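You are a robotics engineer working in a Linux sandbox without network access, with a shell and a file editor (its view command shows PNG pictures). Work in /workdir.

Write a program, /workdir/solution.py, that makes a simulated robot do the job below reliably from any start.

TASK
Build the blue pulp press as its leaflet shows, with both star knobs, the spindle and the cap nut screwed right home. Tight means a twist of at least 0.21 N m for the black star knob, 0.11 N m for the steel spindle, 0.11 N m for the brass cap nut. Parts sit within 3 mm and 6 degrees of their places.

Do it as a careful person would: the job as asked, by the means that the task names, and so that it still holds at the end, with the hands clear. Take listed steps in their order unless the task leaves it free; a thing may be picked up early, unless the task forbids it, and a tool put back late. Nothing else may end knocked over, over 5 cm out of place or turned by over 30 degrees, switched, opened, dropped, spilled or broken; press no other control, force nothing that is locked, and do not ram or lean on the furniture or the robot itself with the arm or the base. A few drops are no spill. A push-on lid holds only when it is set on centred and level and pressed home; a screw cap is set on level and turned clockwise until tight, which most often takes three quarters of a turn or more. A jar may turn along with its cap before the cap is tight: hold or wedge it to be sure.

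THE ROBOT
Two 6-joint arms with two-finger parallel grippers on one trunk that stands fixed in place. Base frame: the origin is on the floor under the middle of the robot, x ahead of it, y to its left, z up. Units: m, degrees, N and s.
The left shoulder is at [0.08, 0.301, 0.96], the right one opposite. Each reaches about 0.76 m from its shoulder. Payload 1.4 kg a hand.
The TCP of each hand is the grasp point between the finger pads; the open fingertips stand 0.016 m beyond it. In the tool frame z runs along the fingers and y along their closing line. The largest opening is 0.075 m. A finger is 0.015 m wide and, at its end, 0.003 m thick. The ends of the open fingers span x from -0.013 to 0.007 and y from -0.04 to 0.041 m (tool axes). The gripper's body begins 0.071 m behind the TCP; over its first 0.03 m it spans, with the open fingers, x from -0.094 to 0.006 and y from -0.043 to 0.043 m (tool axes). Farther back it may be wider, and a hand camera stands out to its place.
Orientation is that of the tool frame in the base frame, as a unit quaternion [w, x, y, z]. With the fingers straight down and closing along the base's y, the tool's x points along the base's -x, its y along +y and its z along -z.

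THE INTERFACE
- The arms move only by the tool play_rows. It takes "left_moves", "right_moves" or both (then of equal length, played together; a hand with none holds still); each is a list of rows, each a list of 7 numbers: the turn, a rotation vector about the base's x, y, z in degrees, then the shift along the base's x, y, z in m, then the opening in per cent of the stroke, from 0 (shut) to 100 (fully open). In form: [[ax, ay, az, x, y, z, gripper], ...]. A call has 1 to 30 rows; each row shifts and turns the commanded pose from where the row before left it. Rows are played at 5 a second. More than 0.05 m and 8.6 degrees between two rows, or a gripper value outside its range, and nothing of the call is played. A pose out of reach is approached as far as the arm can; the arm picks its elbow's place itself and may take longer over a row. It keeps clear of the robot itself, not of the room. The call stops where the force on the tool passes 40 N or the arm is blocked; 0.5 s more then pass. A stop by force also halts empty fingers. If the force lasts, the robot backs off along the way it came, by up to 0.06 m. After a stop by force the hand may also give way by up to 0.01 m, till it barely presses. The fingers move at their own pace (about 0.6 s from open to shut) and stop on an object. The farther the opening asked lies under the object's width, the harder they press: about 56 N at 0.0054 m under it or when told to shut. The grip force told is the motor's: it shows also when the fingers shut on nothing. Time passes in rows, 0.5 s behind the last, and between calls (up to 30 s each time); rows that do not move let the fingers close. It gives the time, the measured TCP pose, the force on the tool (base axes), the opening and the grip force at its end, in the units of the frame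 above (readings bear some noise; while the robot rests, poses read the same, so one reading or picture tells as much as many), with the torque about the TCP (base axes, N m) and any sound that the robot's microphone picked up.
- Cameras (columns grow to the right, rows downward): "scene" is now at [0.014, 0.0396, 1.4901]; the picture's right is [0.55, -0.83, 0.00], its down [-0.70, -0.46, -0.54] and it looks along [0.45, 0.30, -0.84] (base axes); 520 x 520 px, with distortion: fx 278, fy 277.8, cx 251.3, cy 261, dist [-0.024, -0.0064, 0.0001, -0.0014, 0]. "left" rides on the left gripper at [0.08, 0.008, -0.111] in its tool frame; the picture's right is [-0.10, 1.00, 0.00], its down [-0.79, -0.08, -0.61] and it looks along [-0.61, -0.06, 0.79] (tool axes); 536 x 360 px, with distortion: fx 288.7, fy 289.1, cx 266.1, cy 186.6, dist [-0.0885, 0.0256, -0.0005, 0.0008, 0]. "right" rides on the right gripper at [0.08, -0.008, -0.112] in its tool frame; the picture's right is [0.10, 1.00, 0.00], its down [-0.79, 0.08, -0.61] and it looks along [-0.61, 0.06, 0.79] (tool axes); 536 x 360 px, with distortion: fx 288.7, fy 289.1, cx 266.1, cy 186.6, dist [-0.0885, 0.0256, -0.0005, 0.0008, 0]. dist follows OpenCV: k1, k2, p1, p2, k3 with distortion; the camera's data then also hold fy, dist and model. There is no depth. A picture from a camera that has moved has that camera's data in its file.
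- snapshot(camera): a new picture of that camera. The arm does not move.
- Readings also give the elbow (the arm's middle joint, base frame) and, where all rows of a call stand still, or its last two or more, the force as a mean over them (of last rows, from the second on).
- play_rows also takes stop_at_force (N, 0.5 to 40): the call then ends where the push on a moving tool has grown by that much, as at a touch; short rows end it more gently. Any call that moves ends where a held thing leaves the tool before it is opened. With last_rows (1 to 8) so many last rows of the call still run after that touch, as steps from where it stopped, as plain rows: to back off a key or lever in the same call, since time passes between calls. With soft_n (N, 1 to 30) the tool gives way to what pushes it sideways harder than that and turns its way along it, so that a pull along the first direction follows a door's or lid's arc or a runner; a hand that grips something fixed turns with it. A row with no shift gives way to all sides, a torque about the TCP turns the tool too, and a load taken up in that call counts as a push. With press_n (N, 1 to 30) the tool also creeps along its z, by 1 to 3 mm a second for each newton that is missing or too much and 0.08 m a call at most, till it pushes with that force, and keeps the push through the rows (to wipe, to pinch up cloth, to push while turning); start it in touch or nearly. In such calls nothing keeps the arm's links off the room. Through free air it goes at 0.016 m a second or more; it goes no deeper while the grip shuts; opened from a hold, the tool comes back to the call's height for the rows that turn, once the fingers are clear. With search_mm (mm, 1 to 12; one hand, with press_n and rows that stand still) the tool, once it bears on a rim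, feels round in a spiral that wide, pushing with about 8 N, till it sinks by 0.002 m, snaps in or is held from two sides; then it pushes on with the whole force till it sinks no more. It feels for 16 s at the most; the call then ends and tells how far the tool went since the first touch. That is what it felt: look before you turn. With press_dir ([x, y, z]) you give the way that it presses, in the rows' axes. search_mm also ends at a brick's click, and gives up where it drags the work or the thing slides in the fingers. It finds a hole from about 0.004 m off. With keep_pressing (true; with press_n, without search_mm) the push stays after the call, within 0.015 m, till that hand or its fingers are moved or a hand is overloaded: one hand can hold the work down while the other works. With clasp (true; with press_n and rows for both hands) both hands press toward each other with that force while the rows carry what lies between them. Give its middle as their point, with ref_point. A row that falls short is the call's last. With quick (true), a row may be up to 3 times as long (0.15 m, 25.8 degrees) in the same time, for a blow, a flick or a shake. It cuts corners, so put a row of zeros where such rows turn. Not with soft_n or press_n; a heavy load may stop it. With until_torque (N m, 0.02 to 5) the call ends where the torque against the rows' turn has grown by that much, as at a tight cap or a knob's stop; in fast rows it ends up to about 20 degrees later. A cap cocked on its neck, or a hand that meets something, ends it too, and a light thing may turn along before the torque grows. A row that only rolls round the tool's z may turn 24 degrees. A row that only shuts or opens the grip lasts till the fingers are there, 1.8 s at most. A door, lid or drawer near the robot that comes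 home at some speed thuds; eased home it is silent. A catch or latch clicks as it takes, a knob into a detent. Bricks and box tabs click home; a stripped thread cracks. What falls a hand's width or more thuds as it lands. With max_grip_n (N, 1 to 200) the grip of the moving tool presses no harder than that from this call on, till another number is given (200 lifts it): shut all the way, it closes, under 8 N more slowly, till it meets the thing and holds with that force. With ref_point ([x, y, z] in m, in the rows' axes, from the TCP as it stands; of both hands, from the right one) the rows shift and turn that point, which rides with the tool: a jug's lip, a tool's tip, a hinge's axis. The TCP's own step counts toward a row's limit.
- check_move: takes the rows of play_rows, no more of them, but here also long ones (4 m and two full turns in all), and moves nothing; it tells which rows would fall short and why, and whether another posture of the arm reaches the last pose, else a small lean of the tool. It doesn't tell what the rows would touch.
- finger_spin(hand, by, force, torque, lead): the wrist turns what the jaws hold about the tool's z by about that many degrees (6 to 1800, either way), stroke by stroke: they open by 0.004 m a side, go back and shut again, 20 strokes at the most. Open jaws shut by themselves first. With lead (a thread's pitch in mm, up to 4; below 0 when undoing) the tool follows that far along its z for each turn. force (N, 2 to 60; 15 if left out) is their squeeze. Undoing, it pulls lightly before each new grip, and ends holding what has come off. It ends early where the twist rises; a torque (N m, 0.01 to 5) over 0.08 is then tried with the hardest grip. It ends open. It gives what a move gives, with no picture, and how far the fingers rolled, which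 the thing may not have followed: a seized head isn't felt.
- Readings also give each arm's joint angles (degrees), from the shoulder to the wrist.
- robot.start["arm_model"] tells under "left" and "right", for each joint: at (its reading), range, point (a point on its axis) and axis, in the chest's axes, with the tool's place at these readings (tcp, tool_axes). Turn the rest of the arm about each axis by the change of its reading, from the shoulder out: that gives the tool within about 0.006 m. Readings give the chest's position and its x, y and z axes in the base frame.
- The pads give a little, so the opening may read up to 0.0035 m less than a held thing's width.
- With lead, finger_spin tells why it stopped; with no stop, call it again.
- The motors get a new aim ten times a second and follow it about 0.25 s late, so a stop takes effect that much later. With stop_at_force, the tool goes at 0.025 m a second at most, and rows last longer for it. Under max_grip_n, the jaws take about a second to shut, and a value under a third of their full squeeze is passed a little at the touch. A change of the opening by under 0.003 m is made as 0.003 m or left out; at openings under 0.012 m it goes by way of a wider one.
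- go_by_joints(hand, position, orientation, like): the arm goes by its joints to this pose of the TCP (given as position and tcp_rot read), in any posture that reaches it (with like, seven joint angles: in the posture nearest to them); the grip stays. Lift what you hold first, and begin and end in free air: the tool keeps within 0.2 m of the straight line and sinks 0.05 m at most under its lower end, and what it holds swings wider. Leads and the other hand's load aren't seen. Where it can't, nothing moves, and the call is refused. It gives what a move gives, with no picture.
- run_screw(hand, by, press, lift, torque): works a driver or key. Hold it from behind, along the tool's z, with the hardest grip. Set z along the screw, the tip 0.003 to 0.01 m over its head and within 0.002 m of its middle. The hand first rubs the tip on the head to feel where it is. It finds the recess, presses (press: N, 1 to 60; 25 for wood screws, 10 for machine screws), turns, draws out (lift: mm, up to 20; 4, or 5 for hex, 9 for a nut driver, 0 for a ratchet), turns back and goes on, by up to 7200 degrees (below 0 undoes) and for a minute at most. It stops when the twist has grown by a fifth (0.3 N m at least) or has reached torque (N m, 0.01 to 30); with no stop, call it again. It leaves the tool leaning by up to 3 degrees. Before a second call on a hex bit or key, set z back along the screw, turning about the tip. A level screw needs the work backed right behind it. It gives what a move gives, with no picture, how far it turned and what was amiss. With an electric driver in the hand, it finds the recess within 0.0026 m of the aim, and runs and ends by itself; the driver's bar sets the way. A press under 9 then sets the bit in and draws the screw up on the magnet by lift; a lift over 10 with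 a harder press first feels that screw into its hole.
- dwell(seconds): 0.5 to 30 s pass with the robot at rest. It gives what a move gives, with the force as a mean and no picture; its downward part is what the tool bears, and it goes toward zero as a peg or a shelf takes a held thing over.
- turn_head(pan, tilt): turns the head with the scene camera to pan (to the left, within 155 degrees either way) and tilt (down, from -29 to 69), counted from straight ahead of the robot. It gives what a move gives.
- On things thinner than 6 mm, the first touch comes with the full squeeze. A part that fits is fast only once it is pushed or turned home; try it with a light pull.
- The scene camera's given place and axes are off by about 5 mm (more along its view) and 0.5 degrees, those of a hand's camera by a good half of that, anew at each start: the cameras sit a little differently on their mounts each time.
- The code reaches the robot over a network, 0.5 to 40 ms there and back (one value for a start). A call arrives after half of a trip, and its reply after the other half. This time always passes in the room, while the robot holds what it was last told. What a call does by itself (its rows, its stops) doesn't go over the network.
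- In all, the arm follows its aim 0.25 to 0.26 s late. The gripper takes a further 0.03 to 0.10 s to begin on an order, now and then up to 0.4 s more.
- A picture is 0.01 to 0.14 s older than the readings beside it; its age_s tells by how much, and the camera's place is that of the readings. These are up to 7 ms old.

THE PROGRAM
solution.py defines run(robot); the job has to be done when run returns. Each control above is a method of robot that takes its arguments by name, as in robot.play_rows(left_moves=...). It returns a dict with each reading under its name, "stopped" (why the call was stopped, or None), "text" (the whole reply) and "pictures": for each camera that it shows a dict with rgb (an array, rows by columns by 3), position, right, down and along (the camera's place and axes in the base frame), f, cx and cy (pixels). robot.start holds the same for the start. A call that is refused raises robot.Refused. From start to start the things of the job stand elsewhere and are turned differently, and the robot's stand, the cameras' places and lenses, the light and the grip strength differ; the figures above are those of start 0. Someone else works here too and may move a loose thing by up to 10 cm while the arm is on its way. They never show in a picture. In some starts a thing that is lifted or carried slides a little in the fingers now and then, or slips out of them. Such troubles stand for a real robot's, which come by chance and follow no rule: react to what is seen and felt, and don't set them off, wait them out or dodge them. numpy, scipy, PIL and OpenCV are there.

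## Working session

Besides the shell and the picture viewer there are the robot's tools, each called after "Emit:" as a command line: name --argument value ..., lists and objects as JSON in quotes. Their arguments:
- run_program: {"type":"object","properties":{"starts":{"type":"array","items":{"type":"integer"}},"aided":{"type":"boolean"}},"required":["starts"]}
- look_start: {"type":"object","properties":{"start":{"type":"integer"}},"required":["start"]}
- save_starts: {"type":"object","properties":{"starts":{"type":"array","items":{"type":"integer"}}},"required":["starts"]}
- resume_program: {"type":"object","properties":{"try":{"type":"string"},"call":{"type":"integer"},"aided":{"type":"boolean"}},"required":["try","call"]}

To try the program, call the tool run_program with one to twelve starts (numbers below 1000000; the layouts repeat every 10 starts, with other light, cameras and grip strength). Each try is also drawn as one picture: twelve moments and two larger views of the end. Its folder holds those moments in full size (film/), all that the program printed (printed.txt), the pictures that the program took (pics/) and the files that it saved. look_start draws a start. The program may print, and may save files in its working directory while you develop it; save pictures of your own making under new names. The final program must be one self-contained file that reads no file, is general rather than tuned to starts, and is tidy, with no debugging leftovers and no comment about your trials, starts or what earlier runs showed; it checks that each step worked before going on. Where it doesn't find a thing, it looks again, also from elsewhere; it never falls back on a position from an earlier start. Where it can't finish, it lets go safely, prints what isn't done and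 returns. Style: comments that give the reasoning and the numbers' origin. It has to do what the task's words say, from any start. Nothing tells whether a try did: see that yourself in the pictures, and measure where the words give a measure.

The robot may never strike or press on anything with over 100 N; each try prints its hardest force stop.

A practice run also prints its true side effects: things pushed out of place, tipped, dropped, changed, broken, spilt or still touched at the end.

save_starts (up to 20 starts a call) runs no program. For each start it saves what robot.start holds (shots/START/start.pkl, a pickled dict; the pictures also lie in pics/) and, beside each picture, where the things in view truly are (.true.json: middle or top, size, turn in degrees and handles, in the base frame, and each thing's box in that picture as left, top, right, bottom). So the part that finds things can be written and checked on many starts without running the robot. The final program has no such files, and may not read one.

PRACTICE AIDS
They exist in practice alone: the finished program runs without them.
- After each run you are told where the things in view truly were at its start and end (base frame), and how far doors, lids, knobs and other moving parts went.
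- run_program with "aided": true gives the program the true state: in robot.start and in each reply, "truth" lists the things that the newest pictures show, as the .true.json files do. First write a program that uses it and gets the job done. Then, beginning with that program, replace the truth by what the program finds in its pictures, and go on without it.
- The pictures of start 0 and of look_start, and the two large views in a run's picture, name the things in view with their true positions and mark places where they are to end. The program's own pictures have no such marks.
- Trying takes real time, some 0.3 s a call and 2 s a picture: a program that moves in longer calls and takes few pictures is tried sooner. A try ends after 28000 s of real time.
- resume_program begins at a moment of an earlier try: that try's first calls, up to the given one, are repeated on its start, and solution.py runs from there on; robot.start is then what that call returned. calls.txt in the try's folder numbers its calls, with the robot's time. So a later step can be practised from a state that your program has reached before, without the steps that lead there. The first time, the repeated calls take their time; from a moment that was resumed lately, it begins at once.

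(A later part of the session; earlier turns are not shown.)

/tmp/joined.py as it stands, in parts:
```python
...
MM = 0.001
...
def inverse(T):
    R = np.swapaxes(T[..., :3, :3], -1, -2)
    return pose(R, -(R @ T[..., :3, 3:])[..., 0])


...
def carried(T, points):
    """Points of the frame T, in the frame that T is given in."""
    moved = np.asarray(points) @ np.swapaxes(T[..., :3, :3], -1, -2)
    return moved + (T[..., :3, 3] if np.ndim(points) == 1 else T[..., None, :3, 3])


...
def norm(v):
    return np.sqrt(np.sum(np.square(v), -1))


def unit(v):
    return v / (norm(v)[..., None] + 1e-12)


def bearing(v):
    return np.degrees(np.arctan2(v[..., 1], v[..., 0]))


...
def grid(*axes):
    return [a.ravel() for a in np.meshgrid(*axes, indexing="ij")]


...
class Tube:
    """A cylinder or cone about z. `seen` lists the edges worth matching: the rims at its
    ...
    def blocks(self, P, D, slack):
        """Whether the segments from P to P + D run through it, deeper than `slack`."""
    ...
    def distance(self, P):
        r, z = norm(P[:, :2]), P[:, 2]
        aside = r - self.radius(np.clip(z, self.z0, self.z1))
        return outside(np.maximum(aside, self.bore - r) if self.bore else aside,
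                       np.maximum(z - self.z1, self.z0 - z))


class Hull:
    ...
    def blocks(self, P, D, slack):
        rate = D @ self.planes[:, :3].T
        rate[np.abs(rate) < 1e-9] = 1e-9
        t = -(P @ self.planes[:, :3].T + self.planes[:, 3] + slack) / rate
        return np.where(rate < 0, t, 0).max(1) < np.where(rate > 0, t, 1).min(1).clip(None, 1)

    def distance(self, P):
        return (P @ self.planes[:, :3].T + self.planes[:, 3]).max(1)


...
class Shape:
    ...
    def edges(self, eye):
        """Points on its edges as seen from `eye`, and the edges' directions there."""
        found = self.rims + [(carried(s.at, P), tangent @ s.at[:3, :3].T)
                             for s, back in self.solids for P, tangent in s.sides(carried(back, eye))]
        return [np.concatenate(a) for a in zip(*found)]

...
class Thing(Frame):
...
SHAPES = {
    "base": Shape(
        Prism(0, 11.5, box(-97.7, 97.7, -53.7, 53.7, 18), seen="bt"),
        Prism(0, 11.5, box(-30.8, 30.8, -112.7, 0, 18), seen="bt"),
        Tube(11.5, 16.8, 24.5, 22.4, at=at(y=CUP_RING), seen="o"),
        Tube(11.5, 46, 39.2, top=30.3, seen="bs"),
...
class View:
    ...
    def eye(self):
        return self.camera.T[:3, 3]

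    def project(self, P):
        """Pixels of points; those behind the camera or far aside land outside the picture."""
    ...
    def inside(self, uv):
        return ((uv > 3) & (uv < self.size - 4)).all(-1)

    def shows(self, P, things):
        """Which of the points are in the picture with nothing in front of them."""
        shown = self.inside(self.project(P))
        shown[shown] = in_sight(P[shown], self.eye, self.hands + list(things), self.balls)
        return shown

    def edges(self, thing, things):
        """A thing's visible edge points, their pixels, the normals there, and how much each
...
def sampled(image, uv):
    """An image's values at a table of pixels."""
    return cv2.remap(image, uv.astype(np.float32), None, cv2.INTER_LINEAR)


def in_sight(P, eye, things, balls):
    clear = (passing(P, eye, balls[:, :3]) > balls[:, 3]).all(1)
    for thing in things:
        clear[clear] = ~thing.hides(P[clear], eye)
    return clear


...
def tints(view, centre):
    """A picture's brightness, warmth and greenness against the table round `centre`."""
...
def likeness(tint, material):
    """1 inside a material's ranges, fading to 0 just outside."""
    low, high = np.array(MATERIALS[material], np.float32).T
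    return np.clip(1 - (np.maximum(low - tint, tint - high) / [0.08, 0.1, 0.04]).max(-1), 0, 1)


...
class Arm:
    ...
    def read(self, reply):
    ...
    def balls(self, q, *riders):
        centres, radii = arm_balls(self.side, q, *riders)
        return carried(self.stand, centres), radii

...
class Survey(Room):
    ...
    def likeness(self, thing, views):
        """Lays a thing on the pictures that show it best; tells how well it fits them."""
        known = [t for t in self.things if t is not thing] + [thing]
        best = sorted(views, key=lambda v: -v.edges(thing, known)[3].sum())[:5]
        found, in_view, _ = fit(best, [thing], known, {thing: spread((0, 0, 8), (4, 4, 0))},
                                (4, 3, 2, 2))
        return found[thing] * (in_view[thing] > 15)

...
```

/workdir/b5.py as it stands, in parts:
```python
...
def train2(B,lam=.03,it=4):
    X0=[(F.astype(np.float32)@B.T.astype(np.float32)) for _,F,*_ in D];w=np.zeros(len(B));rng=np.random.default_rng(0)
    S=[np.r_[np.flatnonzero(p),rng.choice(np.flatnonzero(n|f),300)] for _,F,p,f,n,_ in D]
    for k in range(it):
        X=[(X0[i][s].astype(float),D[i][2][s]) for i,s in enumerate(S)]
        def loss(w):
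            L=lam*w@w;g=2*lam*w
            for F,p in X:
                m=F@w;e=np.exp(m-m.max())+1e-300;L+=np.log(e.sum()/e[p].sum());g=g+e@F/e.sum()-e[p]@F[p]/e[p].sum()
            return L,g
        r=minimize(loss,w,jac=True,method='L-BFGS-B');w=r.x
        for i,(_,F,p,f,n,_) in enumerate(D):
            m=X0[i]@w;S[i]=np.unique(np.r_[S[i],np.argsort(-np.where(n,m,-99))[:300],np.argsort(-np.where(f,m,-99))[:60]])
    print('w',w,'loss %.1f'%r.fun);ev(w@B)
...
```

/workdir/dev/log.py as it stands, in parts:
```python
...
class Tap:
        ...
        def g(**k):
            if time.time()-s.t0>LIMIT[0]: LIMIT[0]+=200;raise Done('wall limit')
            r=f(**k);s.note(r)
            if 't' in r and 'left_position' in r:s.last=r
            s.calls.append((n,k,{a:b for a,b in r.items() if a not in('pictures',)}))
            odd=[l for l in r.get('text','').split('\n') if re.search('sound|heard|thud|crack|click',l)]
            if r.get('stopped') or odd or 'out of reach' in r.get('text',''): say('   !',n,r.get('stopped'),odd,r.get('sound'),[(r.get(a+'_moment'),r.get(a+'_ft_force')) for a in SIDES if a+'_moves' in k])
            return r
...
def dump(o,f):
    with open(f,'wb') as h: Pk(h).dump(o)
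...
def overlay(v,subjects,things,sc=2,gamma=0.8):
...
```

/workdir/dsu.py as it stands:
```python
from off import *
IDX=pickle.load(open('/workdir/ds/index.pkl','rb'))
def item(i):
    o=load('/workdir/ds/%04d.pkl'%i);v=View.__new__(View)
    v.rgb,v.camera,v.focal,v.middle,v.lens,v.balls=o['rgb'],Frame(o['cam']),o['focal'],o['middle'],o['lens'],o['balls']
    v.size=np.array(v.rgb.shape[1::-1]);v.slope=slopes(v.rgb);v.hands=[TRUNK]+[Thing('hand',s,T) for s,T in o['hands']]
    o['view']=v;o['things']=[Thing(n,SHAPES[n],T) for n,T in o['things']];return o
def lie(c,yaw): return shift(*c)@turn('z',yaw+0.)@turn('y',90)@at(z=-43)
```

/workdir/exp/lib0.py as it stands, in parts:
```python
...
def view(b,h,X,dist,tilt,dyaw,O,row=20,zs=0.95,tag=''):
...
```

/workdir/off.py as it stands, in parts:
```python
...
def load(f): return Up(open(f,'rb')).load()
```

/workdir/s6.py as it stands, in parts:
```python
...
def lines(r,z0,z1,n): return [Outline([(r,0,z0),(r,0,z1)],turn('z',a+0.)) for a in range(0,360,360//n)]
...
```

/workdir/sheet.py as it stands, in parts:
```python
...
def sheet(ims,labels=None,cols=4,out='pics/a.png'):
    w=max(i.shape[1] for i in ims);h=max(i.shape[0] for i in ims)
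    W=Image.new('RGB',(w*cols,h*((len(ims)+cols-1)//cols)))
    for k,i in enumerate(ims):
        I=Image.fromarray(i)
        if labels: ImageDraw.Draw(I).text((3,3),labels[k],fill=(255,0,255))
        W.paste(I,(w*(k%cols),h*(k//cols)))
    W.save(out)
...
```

View /workdir/pics/a.png

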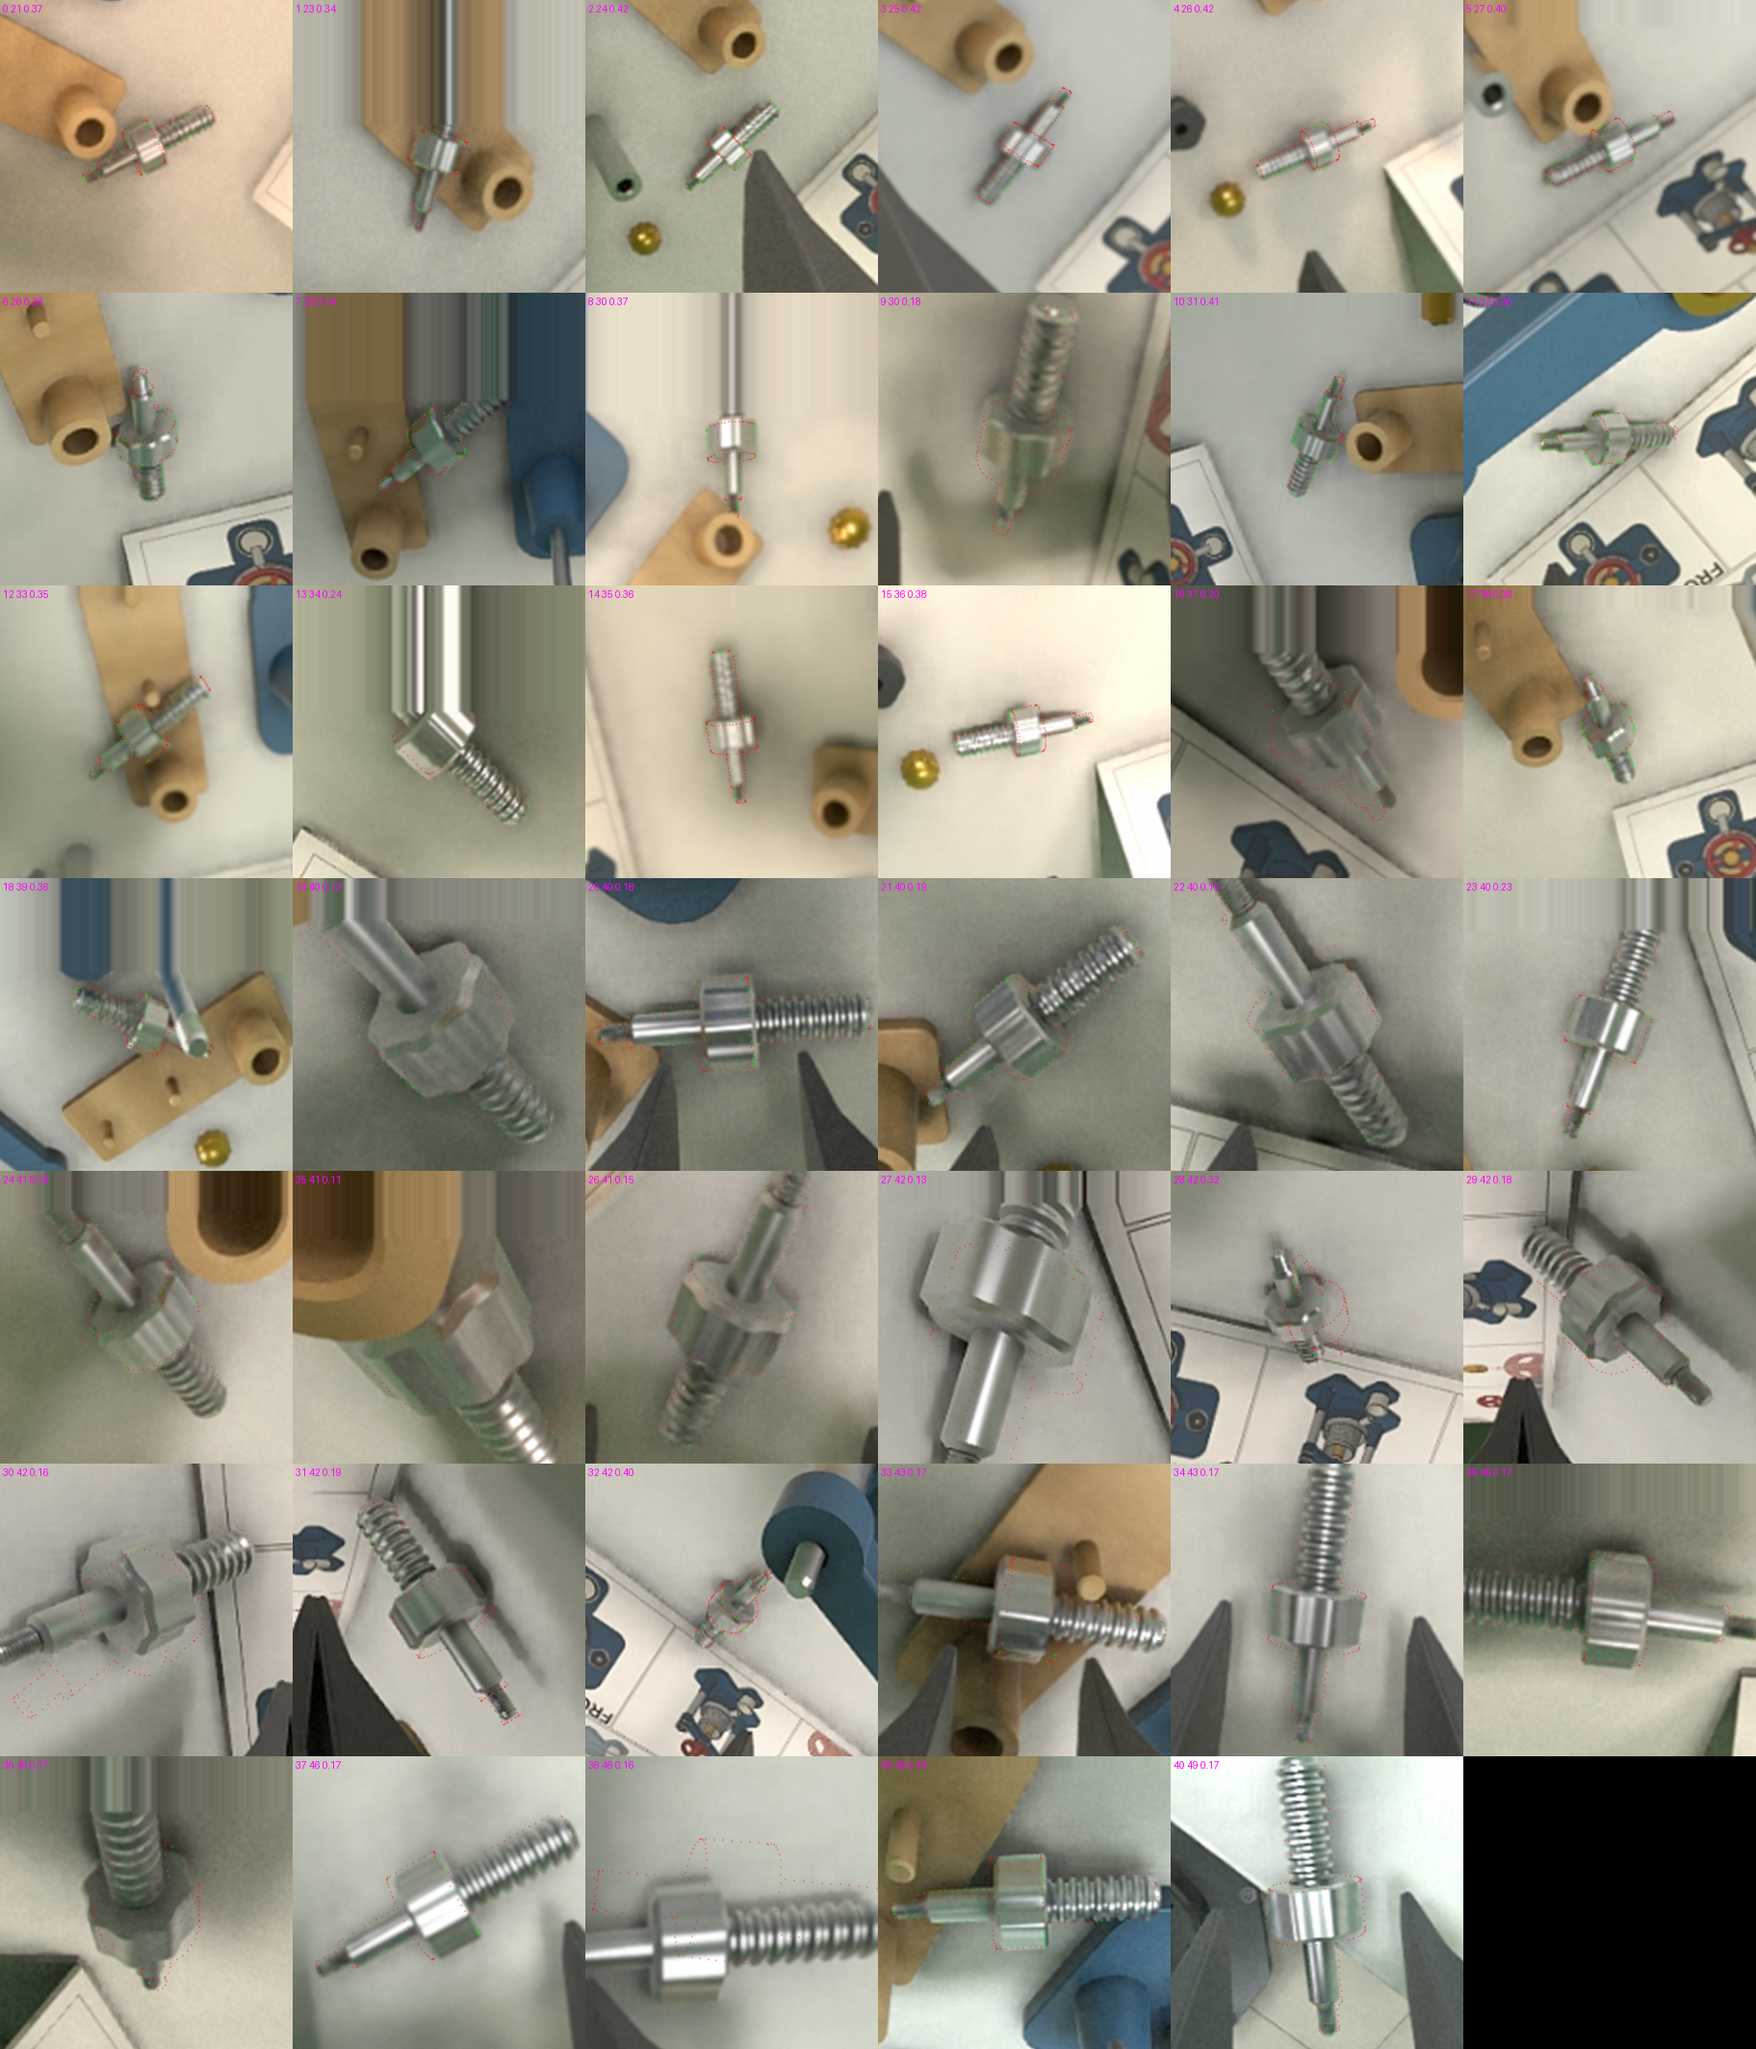

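```bash
cd /workdir && cat > e3.py <<'E'
"""features for the silhouette matcher"""
from dsu import *
import multiprocessing as mp
AX=pickle.load(open('ds/axis.pkl','rb'))
VIVID=('base','holder','yoke','ram','wheel','nut')
def open_mask(view,known,table):
    u,v=grid(*[np.arange(1.5,n,4.0) for n in view.size]);lens=np.c_[np.diag(view.focal),view.middle]
    xy=cv2.undistortPoints(np.c_[u,v][:,None],np.r_[lens,[[0,0,1]]],view.lens)[:,0]
    rays=unit(np.c_[xy,np.ones(len(xy))])@view.camera.T[:3,:3].T;far=(view.eye[2]-table)/np.maximum(-rays[:,2:],.2)
    clear=in_sight(view.eye+rays*far,view.eye,view.hands+list(known),view.balls)
    clear=cv2.erode(np.float32(clear.reshape(len(set(u)),-1).T),np.ones((3,3)),borderValue=0)
    return cv2.resize(clear,tuple(view.size))
def cues(view,centre,things,table):
    G=lambda a,s:cv2.GaussianBlur(a,(0,0),s)
    gx,gy=view.slope;xx,yy,xy=(G((a*b).sum(2),.7) for a,b in((gx,gx),(gy,gy),(gx,gy)));E=xx+yy
    tint=tints(view,centre);grey=np.float32(likeness(tint,'steel'));bare=cv2.erode(grey,np.ones((3,3)))
    L=np.log(view.rgb.astype(np.float32).mean(2)+20);B=G(np.square(G(L,.8)-G(L,2)),1)
    around=cv2.medianBlur(np.uint8(np.clip(128*tint[...,0],0,255)),41)/128+.02;rel=tint[...,0]/around-1
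    gm=cv2.medianBlur(np.uint8(np.clip(128+400*tint[...,2],0,255)),41);dg=tint[...,2]-(gm-128.)/400
    sat=lambda e,s:bare*e/(e+s*s)
    ch=[np.ones_like(E),1-grey,sat(E,.02),sat(E,.06),sat(B,.008),sat(B,.03),grey*np.clip(rel/.3,0,1),grey*np.clip(-rel/.3,0,1),bare*np.minimum(np.abs(dg)/.06,1)]
    for s in(.02,.06): ch+=[bare*(xx-yy)/(E+s*s),bare*2*xy/(E+s*s)]
    m=open_mask(view,[t for t in things if t.name not in VIVID],table)
    return np.float32(np.dstack(ch)*m[...,None])
NS=9
SOL_=[Tube(0,37,6.2),Tube(37,38,14),Tube(37,53,14.2),Tube(52,53,14),Tube(53,76,4.9),Tube(76,86,2.9)]
A_,B_=grid(np.arange(-52.5,53,1.5)*MM,np.arange(-21,22,1.5)*MM)
def samples(T,eye):
    e=carried(inverse(T),eye);mid=np.array([0,0,.043]);s=unit(mid-e);side=unit(np.cross([0,0,1.],s));al=np.cross(s,side)
    P=mid+np.outer(A_,al)+np.outer(B_,side);D=.12*unit(P-e);Q=P-D/2
    order=[0,1,2,4,5] if e[2]<.045 else [5,4,3,2,0];reg=np.full(len(P),-1)
    for k in order[::-1]: reg[SOL_[k].blocks(Q,D,0)]=[0,1,2,1,3,4][k]
    img=np.uint8(reg.reshape(71,-1)<0);dist=cv2.distanceTransform(img,cv2.DIST_L2,3).ravel()
    reg[(dist>0)&(dist<1.5)]=5;reg[(dist>=1.5)&(dist<2.9)]=6;reg[(dist>=2.9)&(dist<4.5)]=7
    k=reg>=0;return carried(T,P[k]),reg[k]
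def features(view,C,things,poses,moves):
    out=[];Cs=[np.ascontiguousarray(C[...,i:i+4]) for i in range(0,C.shape[2],4)]
    for T in poses:
        P,reg=samples(T,view.eye);sh=in_sight(P,view.eye,things,view.balls[:0]);mid=carried(T,[0,0,.043]);m=view.project(mid)
        f=np.zeros((len(moves),8,11),np.float32)
        if sh.any():
            uv=view.project(P[sh])[None]+(view.project(mid+moves)-m)[:,None]
            seen=np.dstack([sampled(c,uv) for c in Cs]);H=np.float32(reg[sh]==np.arange(8)[:,None])/100
            s=H@seen;tw=np.radians(2*bearing(view.project(mid+MM*T[:3,2])-m))
            f[...,:NS]=s[...,:NS]
            for j in(0,1): f[...,NS+j]=s[...,NS+2*j]*np.cos(tw)+s[...,NS+2*j+1]*np.sin(tw)
        out.append(f)
    return np.array(out)
x,y=grid(*[np.arange(-10,11,2)*MM]*2);MV=np.c_[x,y,0*x];YW=np.r_[np.arange(-12,13,3),np.arange(18,343,9)]+0.
def job(i):
    o=item(i);v=o['view'];rng=np.random.default_rng(i);c=o['c'].copy();table=o['table'];C=cues(v,np.r_[c[:2],table],o['things'],table);res=[]
    if c[2]-table<.019: c[2]=table+.0145
    if o['key'] in AX and o['dist']<.42:
        yaw=o['yaw']+AX[o['key']];P,reg=samples(lie(c,yaw),v.eye);vis=(v.shows(P[reg<5],o['things'])).mean()
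        if vis>.5:
            F=features(v,C,o['things'],[lie(c,yaw+d) for d in YW],MV)
            px=norm(v.project(c+MV)-v.project(c))*o['dist']/v.focal[0]
            res.append(dict(i=i,pos=True,F=F.astype(np.float16),px=px,vis=vis,dist=o['dist']))
    # a negative window where there is much grey detail
    X,Y=grid(*[np.arange(-.3,.3,.01)]*2);G=np.c_[c[0]+X,c[1]+Y,0*X+table+.0145];d=norm(G-v.eye)
    ok=(norm(G-c)>.075)&(d<.4)&(d>.12)&v.inside(v.project(G))
    for t in o['things']:
        if t.name!='holder': ok&=t.shape.distance(carried(inverse(t.T),G))>.004
    ok[ok]=v.shows(G[ok],o['things'])
    if ok.sum()>5 and i%2==0:
        w=sampled(cv2.GaussianBlur(C[...,5],(0,0),12),v.project(G[ok])[None])[0]**3+1e-9;g=G[ok][rng.choice(ok.sum(),p=w/w.sum())]
        F=features(v,C,o['things'],[lie(g,d) for d in np.arange(0,360,9)],MV);res.append(dict(i=i,pos=False,F=F.astype(np.float16),g=g,dist=norm(g-v.eye)))
    return res
if __name__=='__main__':
    cv2.setNumThreads(1)
    with mp.Pool(2) as p: R=[r for rs in p.imap(job,range(len(IDX)),4) for r in rs]
    pickle.dump(R,open('ds/F.pkl','wb'));print(sum(r['pos'] for r in R),len(R))
E
OMP_NUM_THREADS=1 OPENBLAS_NUM_THREADS=1 timeout 560 python3 -c "
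import e3,time
t=time.time();r=e3.job(400);print(time.time()-t,[(x['pos'],x['F'].shape) for x in r])"
(time OMP_NUM_THREADS=1 OPENBLAS_NUM_THREADS=1 python3 e3.py) 2>&1 | tail -5
```

```text
0.6129000186920166 [(False, (40, 121, 8, 11))]
367 665

real	4m20.262s
user	8m21.368s
sys	0m7.228s
```

```bash
cd /workdir && cat > e4.py <<'E'
import pickle,numpy as np,sys
from scipy.optimize import minimize
from scipy.special import logsumexp
np.set_printoptions(suppress=True,precision=2,linewidth=170)
IDX=pickle.load(open('ds/index.pkl','rb'))
YW=np.r_[np.arange(-12,13,3),np.arange(18,343,9)]+0.;DY=np.abs((YW+180)%360-180)
def prep(R):
    for r in R:
        r['X']=r['F'].reshape(r['F'].shape[0]*r['F'].shape[1],-1)
        if r['pos']: r['lp']=(-.5*(DY[:,None]/4)**2-.5*(r['px'][None]/.0022)**2).ravel()
def train(R,B,l2=.01,l1=0,w=None,rounds=3):
    """B: features -> parameters"""
    w=np.zeros(B.shape[1]) if w is None else w;rng=np.random.default_rng(0);keep=[set() for r in R]
    for rd in range(rounds):
        X=[];LP=[];K=120+100*(rd+1)
        for r,k in zip(R,keep):
            m=r['X'].astype(np.float32)@np.float32(B@w)+rng.uniform(0,1e-3,len(r['X']))
            if r['pos'] and not k:k|=set(np.argsort(-r['lp'])[:120])
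            for j in np.argsort(-m):
                if len(k)>=K:break
                k.add(j)
            j=np.array(list(k));X.append(r['X'][j].astype(np.float32)@np.float32(B));LP.append(r['lp'][j] if r['pos'] else np.full(K,-1e9))
        X=np.array(X);LP=np.array(LP);pos=np.array([r['pos'] for r in R])
        def f(x):
            w,b=x[:-1],x[-1];m=X@np.float32(w);m=np.c_[m,np.full(len(m),b)];lp=np.c_[np.maximum(LP,-9*pos[:,None]-1e9*~pos[:,None]),np.where(pos,-9,0)]
            Z=logsumexp(m,1);N=logsumexp(m+lp,1);g=np.exp(m-Z[:,None])-np.exp(m+lp-N[:,None]);s=np.sqrt(w*w+1e-3)
            return (Z-N).sum()+l2*w@w+l1*s.sum(),np.r_[np.float32(g[:,:-1].ravel())@X.reshape(-1,len(w))+2*l2*w+l1*w/s,g[:,-1].sum()]
        o=minimize(f,np.r_[w,0 if rd==0 else b],jac=True,method='L-BFGS-B',options=dict(maxiter=200));w,b=o.x[:-1],o.x[-1]
    return w,b,o.fun
def report(R,W,b,show=False):
    E=[];N=[]
    for r in R:
        m=(r['X'].astype(np.float32)@np.float32(W)).reshape(-1,121)
        if r['pos']:
            a,j=np.unravel_index(m.argmax(),m.shape);E.append((DY[a],r['px'][j]*1e3,m.max(),m[DY<20].max()-m[DY>20].max(),r['dist'],r['vis'],r['i']))
        else:N.append((m.max(),r['i']))
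    E=np.array(E);N=np.array(N);ok=E[:,0]<20
    print('b %.1f wrongdir %d/%d'%(b,(~ok).sum(),len(E)),'yaw',np.percentile(E[ok,0],[50,90,97]),'mm',np.percentile(E[ok,1],[50,80,90]),'pos',np.percentile(E[:,2],[1,5,20,50,90]),'margin',np.percentile(E[:,3],[2,5,20,50]),'neg',np.percentile(N[:,0],[50,90,97,99,100]))
    return E,N
if __name__=='__main__':
    R=pickle.load(open('ds/F.pkl','rb'));prep(R)
    w,b,L=train(R,np.eye(88),.02,.05);print(L);print('one vivid E.02 E.06 B.008 B.03 light dark dgreen lines.02 lines.06');print(w.reshape(8,11))
    E,N=report(R,w,b);pickle.dump((w,b,E,N),open('ds/w.pkl','wb'))
E
time python3 e4.py
```

```text
594.8518241102148
one vivid E.02 E.06 B.008 B.03 light dark dgreen lines.02 lines.06
[[ -7.21  -2.41   2.14   1.78   0.02   4.03   0.64   0.94   6.22  -0.71   2.63]
 [ -1.08   0.09   0.7    0.02   1.44  -4.36   5.08   5.63  -0.54   0.38   2.71]
 [ -2.73  -0.21   0.05  -2.9    6.68  -1.13  -1.55  -2.7    3.86  -0.95  -1.38]
 [ -3.31  -3.85   0.02  10.02  -2.15  -0.14  -1.93  -1.14   5.29   0.     1.68]
 [ -3.03  -2.48  -1.89   3.4   -1.94   3.08   0.42   5.73  -0.75  -1.57  -2.59]
 [ -5.09   9.52   3.65  13.98   1.63   5.73  -1.15   1.91 -14.17   2.04  -2.98]
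 [ -3.1    7.78  -1.48 -15.02   6.93  -4.64  -0.91   6.58   0.91  -0.46  -0.03]
 [ -1.35  -3.24  -0.     5.35  -0.6   -6.94   1.89   2.96   4.39   1.77  -5.89]]
b 8.2 wrongdir 19/367 yaw [ 0.    6.   10.77] mm [1.95 3.34 4.91] pos [ 3.61  6.13 10.09 15.1  22.3 ] margin [-2.01 -0.06  2.03  4.41] neg [-4.37  2.07  4.53  5.75  6.96]
real	0m22.469s
user	0m39.037s
sys	0m3.516s
```

```bash
cd /workdir && cat > e5.py <<'E'
from e3 import *
w,b,E,N=pickle.load(open('ds/w.pkl','rb'))
mode=sys.argv[1];sel=E[np.argsort(E[:,3] if mode=='m' else E[:,2] if mode=='p' else -E[:,1])[:24]];ims=[];lab=[]
for e in sel:
    o=item(int(e[6]));v=o['view'];c=o['c'].copy();table=o['table'];C=cues(v,np.r_[c[:2],table],o['things'],table)
    if c[2]-table<.019: c[2]=table+.0145
    yaw=o['yaw']+AX[o['key']];m=features(v,C,o['things'],[lie(c,yaw+d) for d in YW],MV).reshape(len(YW),len(MV),-1)@w
    a,j=np.unravel_index(m.argmax(),m.shape);sp=Thing('s',SHAPES['spindle'],lie(c+MV[j],yaw+YW[a]))
    im=overlay(v,[sp],o['things']+[sp],2,.8,(c,72));ims.append(im);lab.append('%d %s m%.1f mg%.1f y%d'%(e[6],o['d'][-2:],e[2],e[3],YW[a]))
sheet(ims,lab,6)
E
python3 e5.py m
```

```text
(no output)
```

View /workdir/pics/a.png

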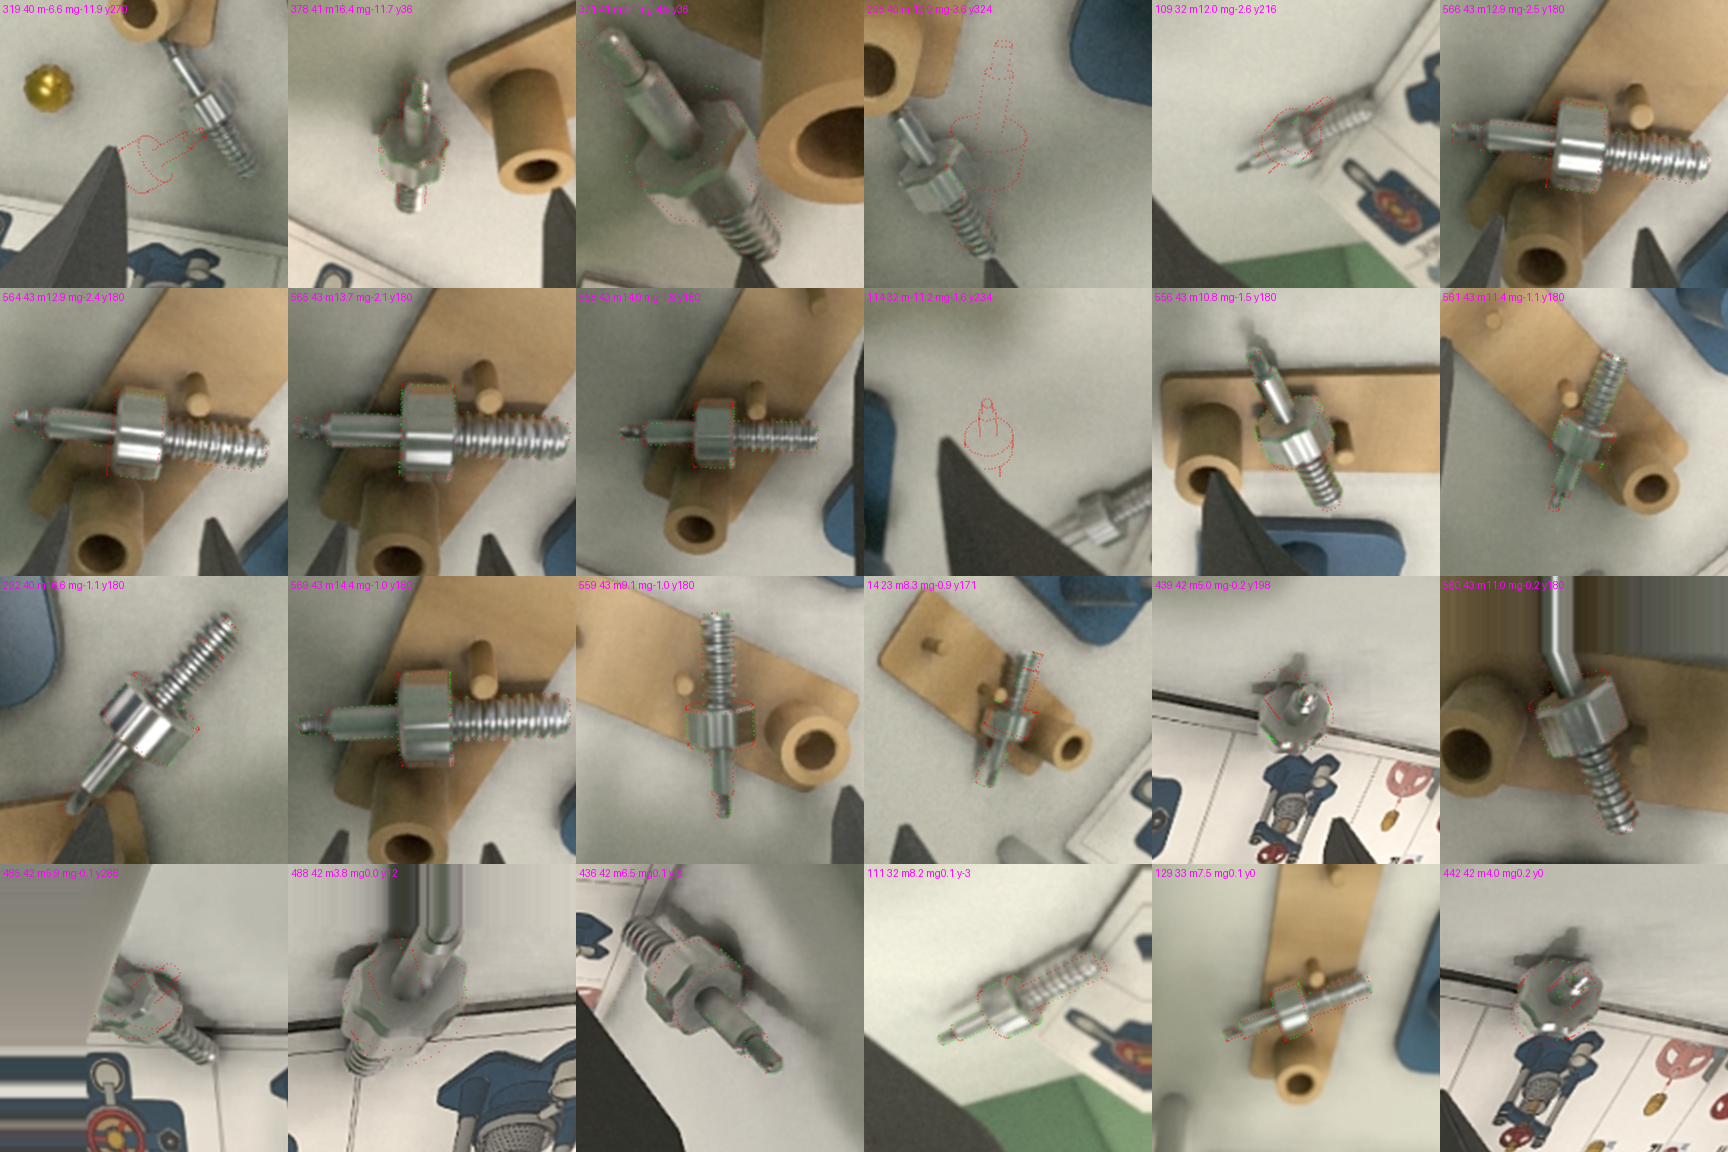

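```bash
cd /workdir && cat > e6.py <<'E'
from e4 import *
R=pickle.load(open('ds/F.pkl','rb'));prep(R);w,b,E,N=pickle.load(open('ds/w.pkl','rb'))
keys={}
for r in R:
    if r['pos']:
        m=(r['X'].astype(np.float32)@np.float32(w)).reshape(-1,121).max(1);r['m']=m
        k=keys.setdefault(IDX[r['i']]['key'],[0,0]);k[0]+=m[DY<8].max();k[1]+=m[DY>170].max()
AX=pickle.load(open('ds/axis.pkl','rb'))
for k,(a,c) in keys.items():
    if c>a: print('flip',k,a,c);AX[k]=(AX[k]+180)%360
bad=[r['i'] for r in R if r['pos'] and (r['m'].max()<1 or r['m'].max()-r['m'][(DY<20)|(DY>160)].max()>5)];print(bad)
pickle.dump(AX,open('ds/axis.pkl','wb'));pickle.dump(bad,open('ds/bad.pkl','wb'))
redo=[r['i'] for r in R if r['pos'] and keys[IDX[r['i']]['key']][1]>keys[IDX[r['i']]['key']][0]]
R=[r for r in R if not(r['pos'] and r['i'] in bad+redo)]
import e3
for i in redo:R+=[r for r in e3.job(i) if r['pos']]
for r in R:
    for k in('X','lp','m'):r.pop(k,None)
pickle.dump(R,open('ds/F.pkl','wb'))
E
python3 e6.py; cat > e7.py <<'E'
from e4 import *
R=pickle.load(open('ds/F.pkl','rb'));prep(R)
C=dict(one=[0],vivid=[1],E2=[2],E6=[3],B8=[4],B30=[5],con=[6,7],light=[6],dark=[7],dg=[8],l2=[9],l6=[10])
def basis(regs,cs):
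    B=[]
    for rg in regs:
        for c in cs.split():
            b=np.zeros((8,11));b[np.ix_(rg,C[c])]=1;B.append(b.ravel())
    return np.array(B).T
ALL=[[i] for i in range(8)];R6=[[0],[1,2],[3],[4],[5],[6,7]];R5=[[0],[1,2],[3,4],[5],[6,7]]
for regs,cs in eval(sys.argv[1]):
    B=basis(regs,cs);w,b,L=train(R,B,.1,.05);print(len(regs),cs,'L %.0f'%L);E,N=report(R,B@w,b)
    if len(sys.argv)>2:print(w.reshape(len(regs),-1));pickle.dump((B@w,b,E,N),open('ds/w.pkl','wb'))
E
python3 e7.py "[(ALL,'one vivid E2 E6 B8 B30 light dark dg l2 l6'),(R6,'one vivid E2 E6 B8 B30 light dark dg l2 l6'),(R5,'one vivid E6 B8 B30 con dg l6'),(R6,'one vivid E6 B8 con dg l6'),(R6,'one vivid E6 B30 con dg l6'),(R6,'one vivid E6 con l6'),(R6,'one vivid B30 con l6'),(R6,'one vivid B8 con l6'),(R6,'one vivid E6 B8 l6'),(R6,'one vivid E6 B8 B30'),(R6,'one vivid E6 B30 dg'),(R6,'one vivid E6'),(ALL,'one vivid E6 B30'),(ALL,'one vivid E6 B8 dg')]"
```

```text
flip ('runs/023_start43', (0.522, -0.238, 0.762), 27.0) 150.02672 159.5626
[114, 295, 319, 378]
8 one vivid E2 E6 B8 B30 light dark dg l2 l6 L 606
b 7.7 wrongdir 12/363 yaw [0. 6. 9.] mm [1.96 3.21 5.01] pos [ 3.67  5.3   8.33 12.63 19.2 ] margin [-0.19  0.23  1.89  4.32] neg [-3.26  1.86  3.55  5.21  6.73]
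6 one vivid E2 E6 B8 B30 light dark dg l2 l6 L 637
b 7.7 wrongdir 15/363 yaw [ 0.  6. 12.] mm [2.01 3.59 5.8 ] pos [ 3.68  5.08  8.15 12.85 19.48] margin [-0.56  0.13  1.46  3.95] neg [-4.1   1.88  3.38  5.02  7.2 ]
5 one vivid E6 B8 B30 con dg l6 L 657
b 7.2 wrongdir 17/363 yaw [ 0.  9. 12.] mm [2.04 3.83 5.8 ] pos [ 3.3   4.61  7.47 11.5  18.55] margin [-0.67  0.03  1.33  3.64] neg [-4.91  1.71  3.47  4.62  6.22]
6 one vivid E6 B8 con dg l6 L 691
b 7.5 wrongdir 21/363 yaw [ 0.  6. 12.] mm [2.04 3.97 6.38] pos [ 3.48  4.65  7.45 11.38 17.32] margin [-0.6  -0.03  1.27  3.41] neg [-4.55  1.72  3.62  5.54  7.41]
6 one vivid E6 B30 con dg l6 L 669
b 7.3 wrongdir 19/363 yaw [ 0.  9. 12.] mm [2.02 3.92 6.42] pos [ 3.37  4.4   7.29 11.46 18.43] margin [-0.68 -0.01  1.34  3.72] neg [-3.55  1.93  3.56  4.84  6.65]
6 one vivid E6 con l6 L 771
b 8.0 wrongdir 29/363 yaw [ 0.  9. 12.] mm [2.09 4.34 6.69] pos [ 3.61  4.49  6.96 10.42 15.79] margin [-1.09 -0.51  0.94  2.94] neg [-0.93  3.4   5.39  6.48  7.3 ]
6 one vivid B30 con l6 L 747
b 7.9 wrongdir 31/363 yaw [ 0.  9. 12.] mm [2.05 4.06 6.07] pos [ 2.97  4.37  6.48  9.95 15.89] margin [-1.02 -0.4   0.9   3.05] neg [-1.    3.2   4.87  5.96  7.85]
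6 one vivid B8 con l6 L 826
b 7.7 wrongdir 39/363 yaw [ 0.  9. 12.] mm [2.18 5.24 7.59] pos [ 3.18  4.16  6.02  8.89 11.79] margin [-1.04 -0.4   0.49  1.93] neg [-1.74  3.17  4.51  5.72  7.48]
6 one vivid E6 B8 l6 L 763
b 7.6 wrongdir 46/363 yaw [ 0.  9. 12.] mm [2.13 4.45 6.72] pos [ 3.41  4.37  6.59  9.57 13.57] margin [-1.54 -0.87  0.67  2.6 ] neg [-2.1   2.74  4.53  6.16  7.76]
6 one vivid E6 B8 B30 L 761
b 7.0 wrongdir 52/363 yaw [ 0.  9. 18.] mm [2.19 4.18 6.92] pos [ 2.79  4.37  5.73  8.56 12.75] margin [-1.02 -0.66  0.35  1.73] neg [-2.77  1.9   3.63  4.54  5.24]
6 one vivid E6 B30 dg L 723
b 7.0 wrongdir 35/363 yaw [ 0.  9. 12.] mm [2.1  4.01 6.82] pos [ 3.19  3.95  6.24  9.98 15.81] margin [-1.05 -0.28  0.52  2.11] neg [-3.58  1.75  3.46  4.69  7.96]
6 one vivid E6 L 857
b 7.5 wrongdir 58/363 yaw [ 0.    9.   17.28] mm [2.4  4.9  7.31] pos [ 3.06  4.03  5.91  8.09 13.  ] margin [-1.07 -0.69  0.28  1.47] neg [-0.69  2.89  5.24  6.13  8.02]
8 one vivid E6 B30 L 764
b 7.8 wrongdir 36/363 yaw [ 0.  9. 12.] mm [2.06 3.91 5.97] pos [ 3.7   4.79  6.59  9.18 14.08] margin [-1.23 -0.57  0.58  1.92] neg [-0.59  2.9   5.41  6.31  8.02]
8 one vivid E6 B8 dg L 717
b 7.4 wrongdir 30/363 yaw [ 0.  9. 12.] mm [2.02 4.04 6.78] pos [ 3.43  4.48  6.8  10.33 15.61] margin [-0.77 -0.32  0.79  2.18] neg [-3.89  1.99  3.87  4.77  8.54]
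```

```bash
cd /workdir && python3 - <<'E'
s=open('e3.py').read()
a=s.index("    ch=[np.ones_like(E)");b=s.index("    m=open_mask")
s=s[:a]+"    ch=[np.ones_like(E),1-grey,sat(B,.008),sat(B,.03),grey*np.clip(rel/.3,0,1),grey*np.clip(-rel/.3,0,1),bare*np.minimum(np.abs(dg)/.06,1),bare*xx,bare*yy,bare*xy]\n"+s[b:]
a=s.index("def features");b=s.index("x,y=grid(*[np.arange(-10")
s=s[:a]+'''def features(view,C,things,poses,moves):
    out=[];Cs=[np.ascontiguousarray(C[...,i:i+4]) for i in range(0,C.shape[2],4)]
    for T in poses:
        P,reg=samples(T,view.eye);sh=in_sight(P,view.eye,things,view.balls[:0]);mid=carried(T,[0,0,.043]);m=view.project(mid)
        f=np.zeros((len(moves),9,11),np.float32)
        if sh.any():
            sp=Thing('s',SHAPES['spindle'],T);_,ue,ne,share=view.edges(sp,things+[sp])
            ax=unit(view.project(mid+MM*T[:3,2])-m);n=np.float32(np.r_[np.tile(ax,(sh.sum(),1)),ne]);reg=np.r_[reg[sh],np.full(len(ue),8)]
            uv=np.r_[view.project(P[sh]),ue][None]+(view.project(mid+moves)-m)[:,None]
            seen=np.dstack([sampled(c,uv) for c in Cs]);H=np.float32(reg==np.arange(9)[:,None])/100
            xx,yy,xy=seen[...,7],seen[...,8],seen[...,9];al=np.maximum(xx*n[:,0]**2+yy*n[:,1]**2+2*xy*n[:,0]*n[:,1],0);ac=np.maximum(xx+yy-al,0)
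            f=H@np.dstack([seen[...,:7]]+[e/(e+s*s) for e in(al,ac) for s in(.02,.06)])
        out.append(f)
    return np.array(out)
'''+s[b:]
s=s.replace("if o['key'] in AX and o['dist']<.42:","if o['key'] in AX and o['dist']<.42 and i not in (114,295,319,378,371):")
open('e3.py','w').write(s)
s=open('e7.py').read()
s=s.replace("C=dict(one=[0],vivid=[1],E2=[2],E6=[3],B8=[4],B30=[5],con=[6,7],light=[6],dark=[7],dg=[8],l2=[9],l6=[10])","C=dict(one=[0],vivid=[1],B8=[2],B30=[3],con=[4,5],light=[4],dark=[5],dg=[6],a2=[7],a6=[8],c2=[9],c6=[10])")
s=s.replace("np.zeros((8,11))","np.zeros((9,11))").replace("ALL=[[i] for i in range(8)];R6=[[0],[1,2],[3],[4],[5],[6,7]];R5=[[0],[1,2],[3,4],[5],[6,7]]","ALL=[[i] for i in range(9)];R7=[[0],[1,2],[3],[4],[5],[6,7],[8]];R6=[[0],[1,2],[3,4],[5],[6,7],[8]];R5=[[0],[1,2],[3,4],[6,7],[8]]")
open('e7.py','w').write(s)
E
(time OMP_NUM_THREADS=1 OPENBLAS_NUM_THREADS=1 python3 e3.py) 2>&1 | tail -5
```

```text
362 660

real	6m5.552s
user	11m25.798s
sys	0m7.735s
```

```bash
cd /workdir && python3 e7.py "[(ALL,'one vivid B8 B30 light dark dg a2 a6 c2 c6'),(R7,'one vivid B8 B30 light dark dg a2 a6 c2 c6'),(R6,'one vivid B30 con dg a2 a6 c2 c6'),(R6,'one vivid B30 dg a2 c2'),(R6,'one vivid B30 dg a6 c6'),(R6,'one vivid dg a2 a6 c2 c6'),(R6,'one vivid a2 a6 c2 c6'),(R6,'one vivid a6 c6'),(R6,'one vivid a2 c2'),(R6,'one vivid dg a6 c6'),(R5,'one vivid dg a6 c6'),(R5,'one vivid dg a2 c2'),(R5,'one vivid con dg B30 a6 c6')]"
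```

```text
9 one vivid B8 B30 light dark dg a2 a6 c2 c6 L 531
b 8.1 wrongdir 6/362 yaw [ 0.  6. 12.] mm [2.   3.23 4.84] pos [ 5.15  6.54  9.62 14.21 21.45] margin [0.2  0.69 2.49 5.07] neg [-4.08  1.48  3.57  4.33  5.29]
7 one vivid B8 B30 light dark dg a2 a6 c2 c6 L 546
b 7.9 wrongdir 8/362 yaw [ 0.    6.   10.23] mm [2.02 3.3  5.01] pos [ 4.9   6.58  9.31 14.08 21.  ] margin [-0.01  0.54  2.32  5.  ] neg [-4.66  1.67  3.49  4.78  6.26]
6 one vivid B30 con dg a2 a6 c2 c6 L 559
b 7.9 wrongdir 12/362 yaw [ 0.  6. 12.] mm [2.03 3.54 5.68] pos [ 5.1   6.6   9.12 13.15 20.04] margin [-0.18  0.5   2.2   4.86] neg [-4.82  1.44  4.23  4.63  6.29]
6 one vivid B30 dg a2 c2 L 618
b 7.9 wrongdir 20/362 yaw [ 0.  6. 12.] mm [2.02 3.32 5.65] pos [ 4.51  5.85  8.12 12.33 18.24] margin [-0.29 -0.02  1.48  3.64] neg [-5.19  2.17  4.7   5.56  6.69]
6 one vivid B30 dg a6 c6 L 572
b 7.5 wrongdir 10/362 yaw [0. 6. 9.] mm [2.03 3.28 5.81] pos [ 4.4   5.99  8.61 12.66 19.21] margin [-0.16  0.22  2.02  4.5 ] neg [-4.4   1.38  3.63  5.04  6.81]
6 one vivid dg a2 a6 c2 c6 L 582
b 8.0 wrongdir 16/362 yaw [0. 6. 9.] mm [2.03 3.3  5.66] pos [ 5.34  6.66  9.08 12.73 18.52] margin [-0.35  0.15  2.09  4.38] neg [-3.92  2.17  4.14  5.21  6.7 ]
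6 one vivid a2 a6 c2 c6 L 610
b 8.3 wrongdir 17/362 yaw [ 0.    6.   11.04] mm [2.04 3.29 6.45] pos [ 5.56  6.74  9.21 12.   16.88] margin [-0.45  0.07  1.71  4.13] neg [-2.83  2.64  4.86  5.63  6.86]
6 one vivid a6 c6 L 621
b 8.0 wrongdir 17/362 yaw [ 0.  6. 12.] mm [2.03 3.3  6.54] pos [ 4.95  6.19  8.71 11.67 16.95] margin [-0.46  0.03  1.64  4.1 ] neg [-1.76  2.35  4.38  5.85  7.63]
6 one vivid a2 c2 L 731
b 8.6 wrongdir 32/362 yaw [ 0.  9. 12.] mm [2.07 4.14 6.31] pos [ 4.81  6.3   8.1  10.47 14.23] margin [-0.85 -0.4   0.84  2.77] neg [-2.22  4.01  5.48  6.32  6.56]
6 one vivid dg a6 c6 L 588
b 7.7 wrongdir 15/362 yaw [0. 6. 9.] mm [2.03 3.52 5.95] pos [ 4.85  6.14  8.59 12.31 18.39] margin [-0.33  0.29  2.03  4.37] neg [-3.51  1.8   3.77  4.83  6.84]
5 one vivid dg a6 c6 L 594
b 7.7 wrongdir 16/362 yaw [0.  7.5 9. ] mm [2.02 3.21 5.69] pos [ 4.81  6.01  8.54 12.11 18.2 ] margin [-0.49  0.19  1.98  4.18] neg [-3.45  1.95  3.88  4.9   6.57]
5 one vivid dg a2 c2 L 690
b 8.7 wrongdir 20/362 yaw [ 0.  9. 12.] mm [2.05 3.77 6.37] pos [ 5.33  6.54  8.38 11.37 16.63] margin [-0.81 -0.04  1.24  3.22] neg [-3.43  3.68  5.87  6.82  8.03]
5 one vivid con dg B30 a6 c6 L 573
b 7.7 wrongdir 13/362 yaw [0. 6. 9.] mm [2.03 3.52 5.14] pos [ 4.7   6.08  8.74 12.81 19.93] margin [-0.35  0.25  2.08  4.64] neg [-4.25  1.37  4.23  5.23  6.34]
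```

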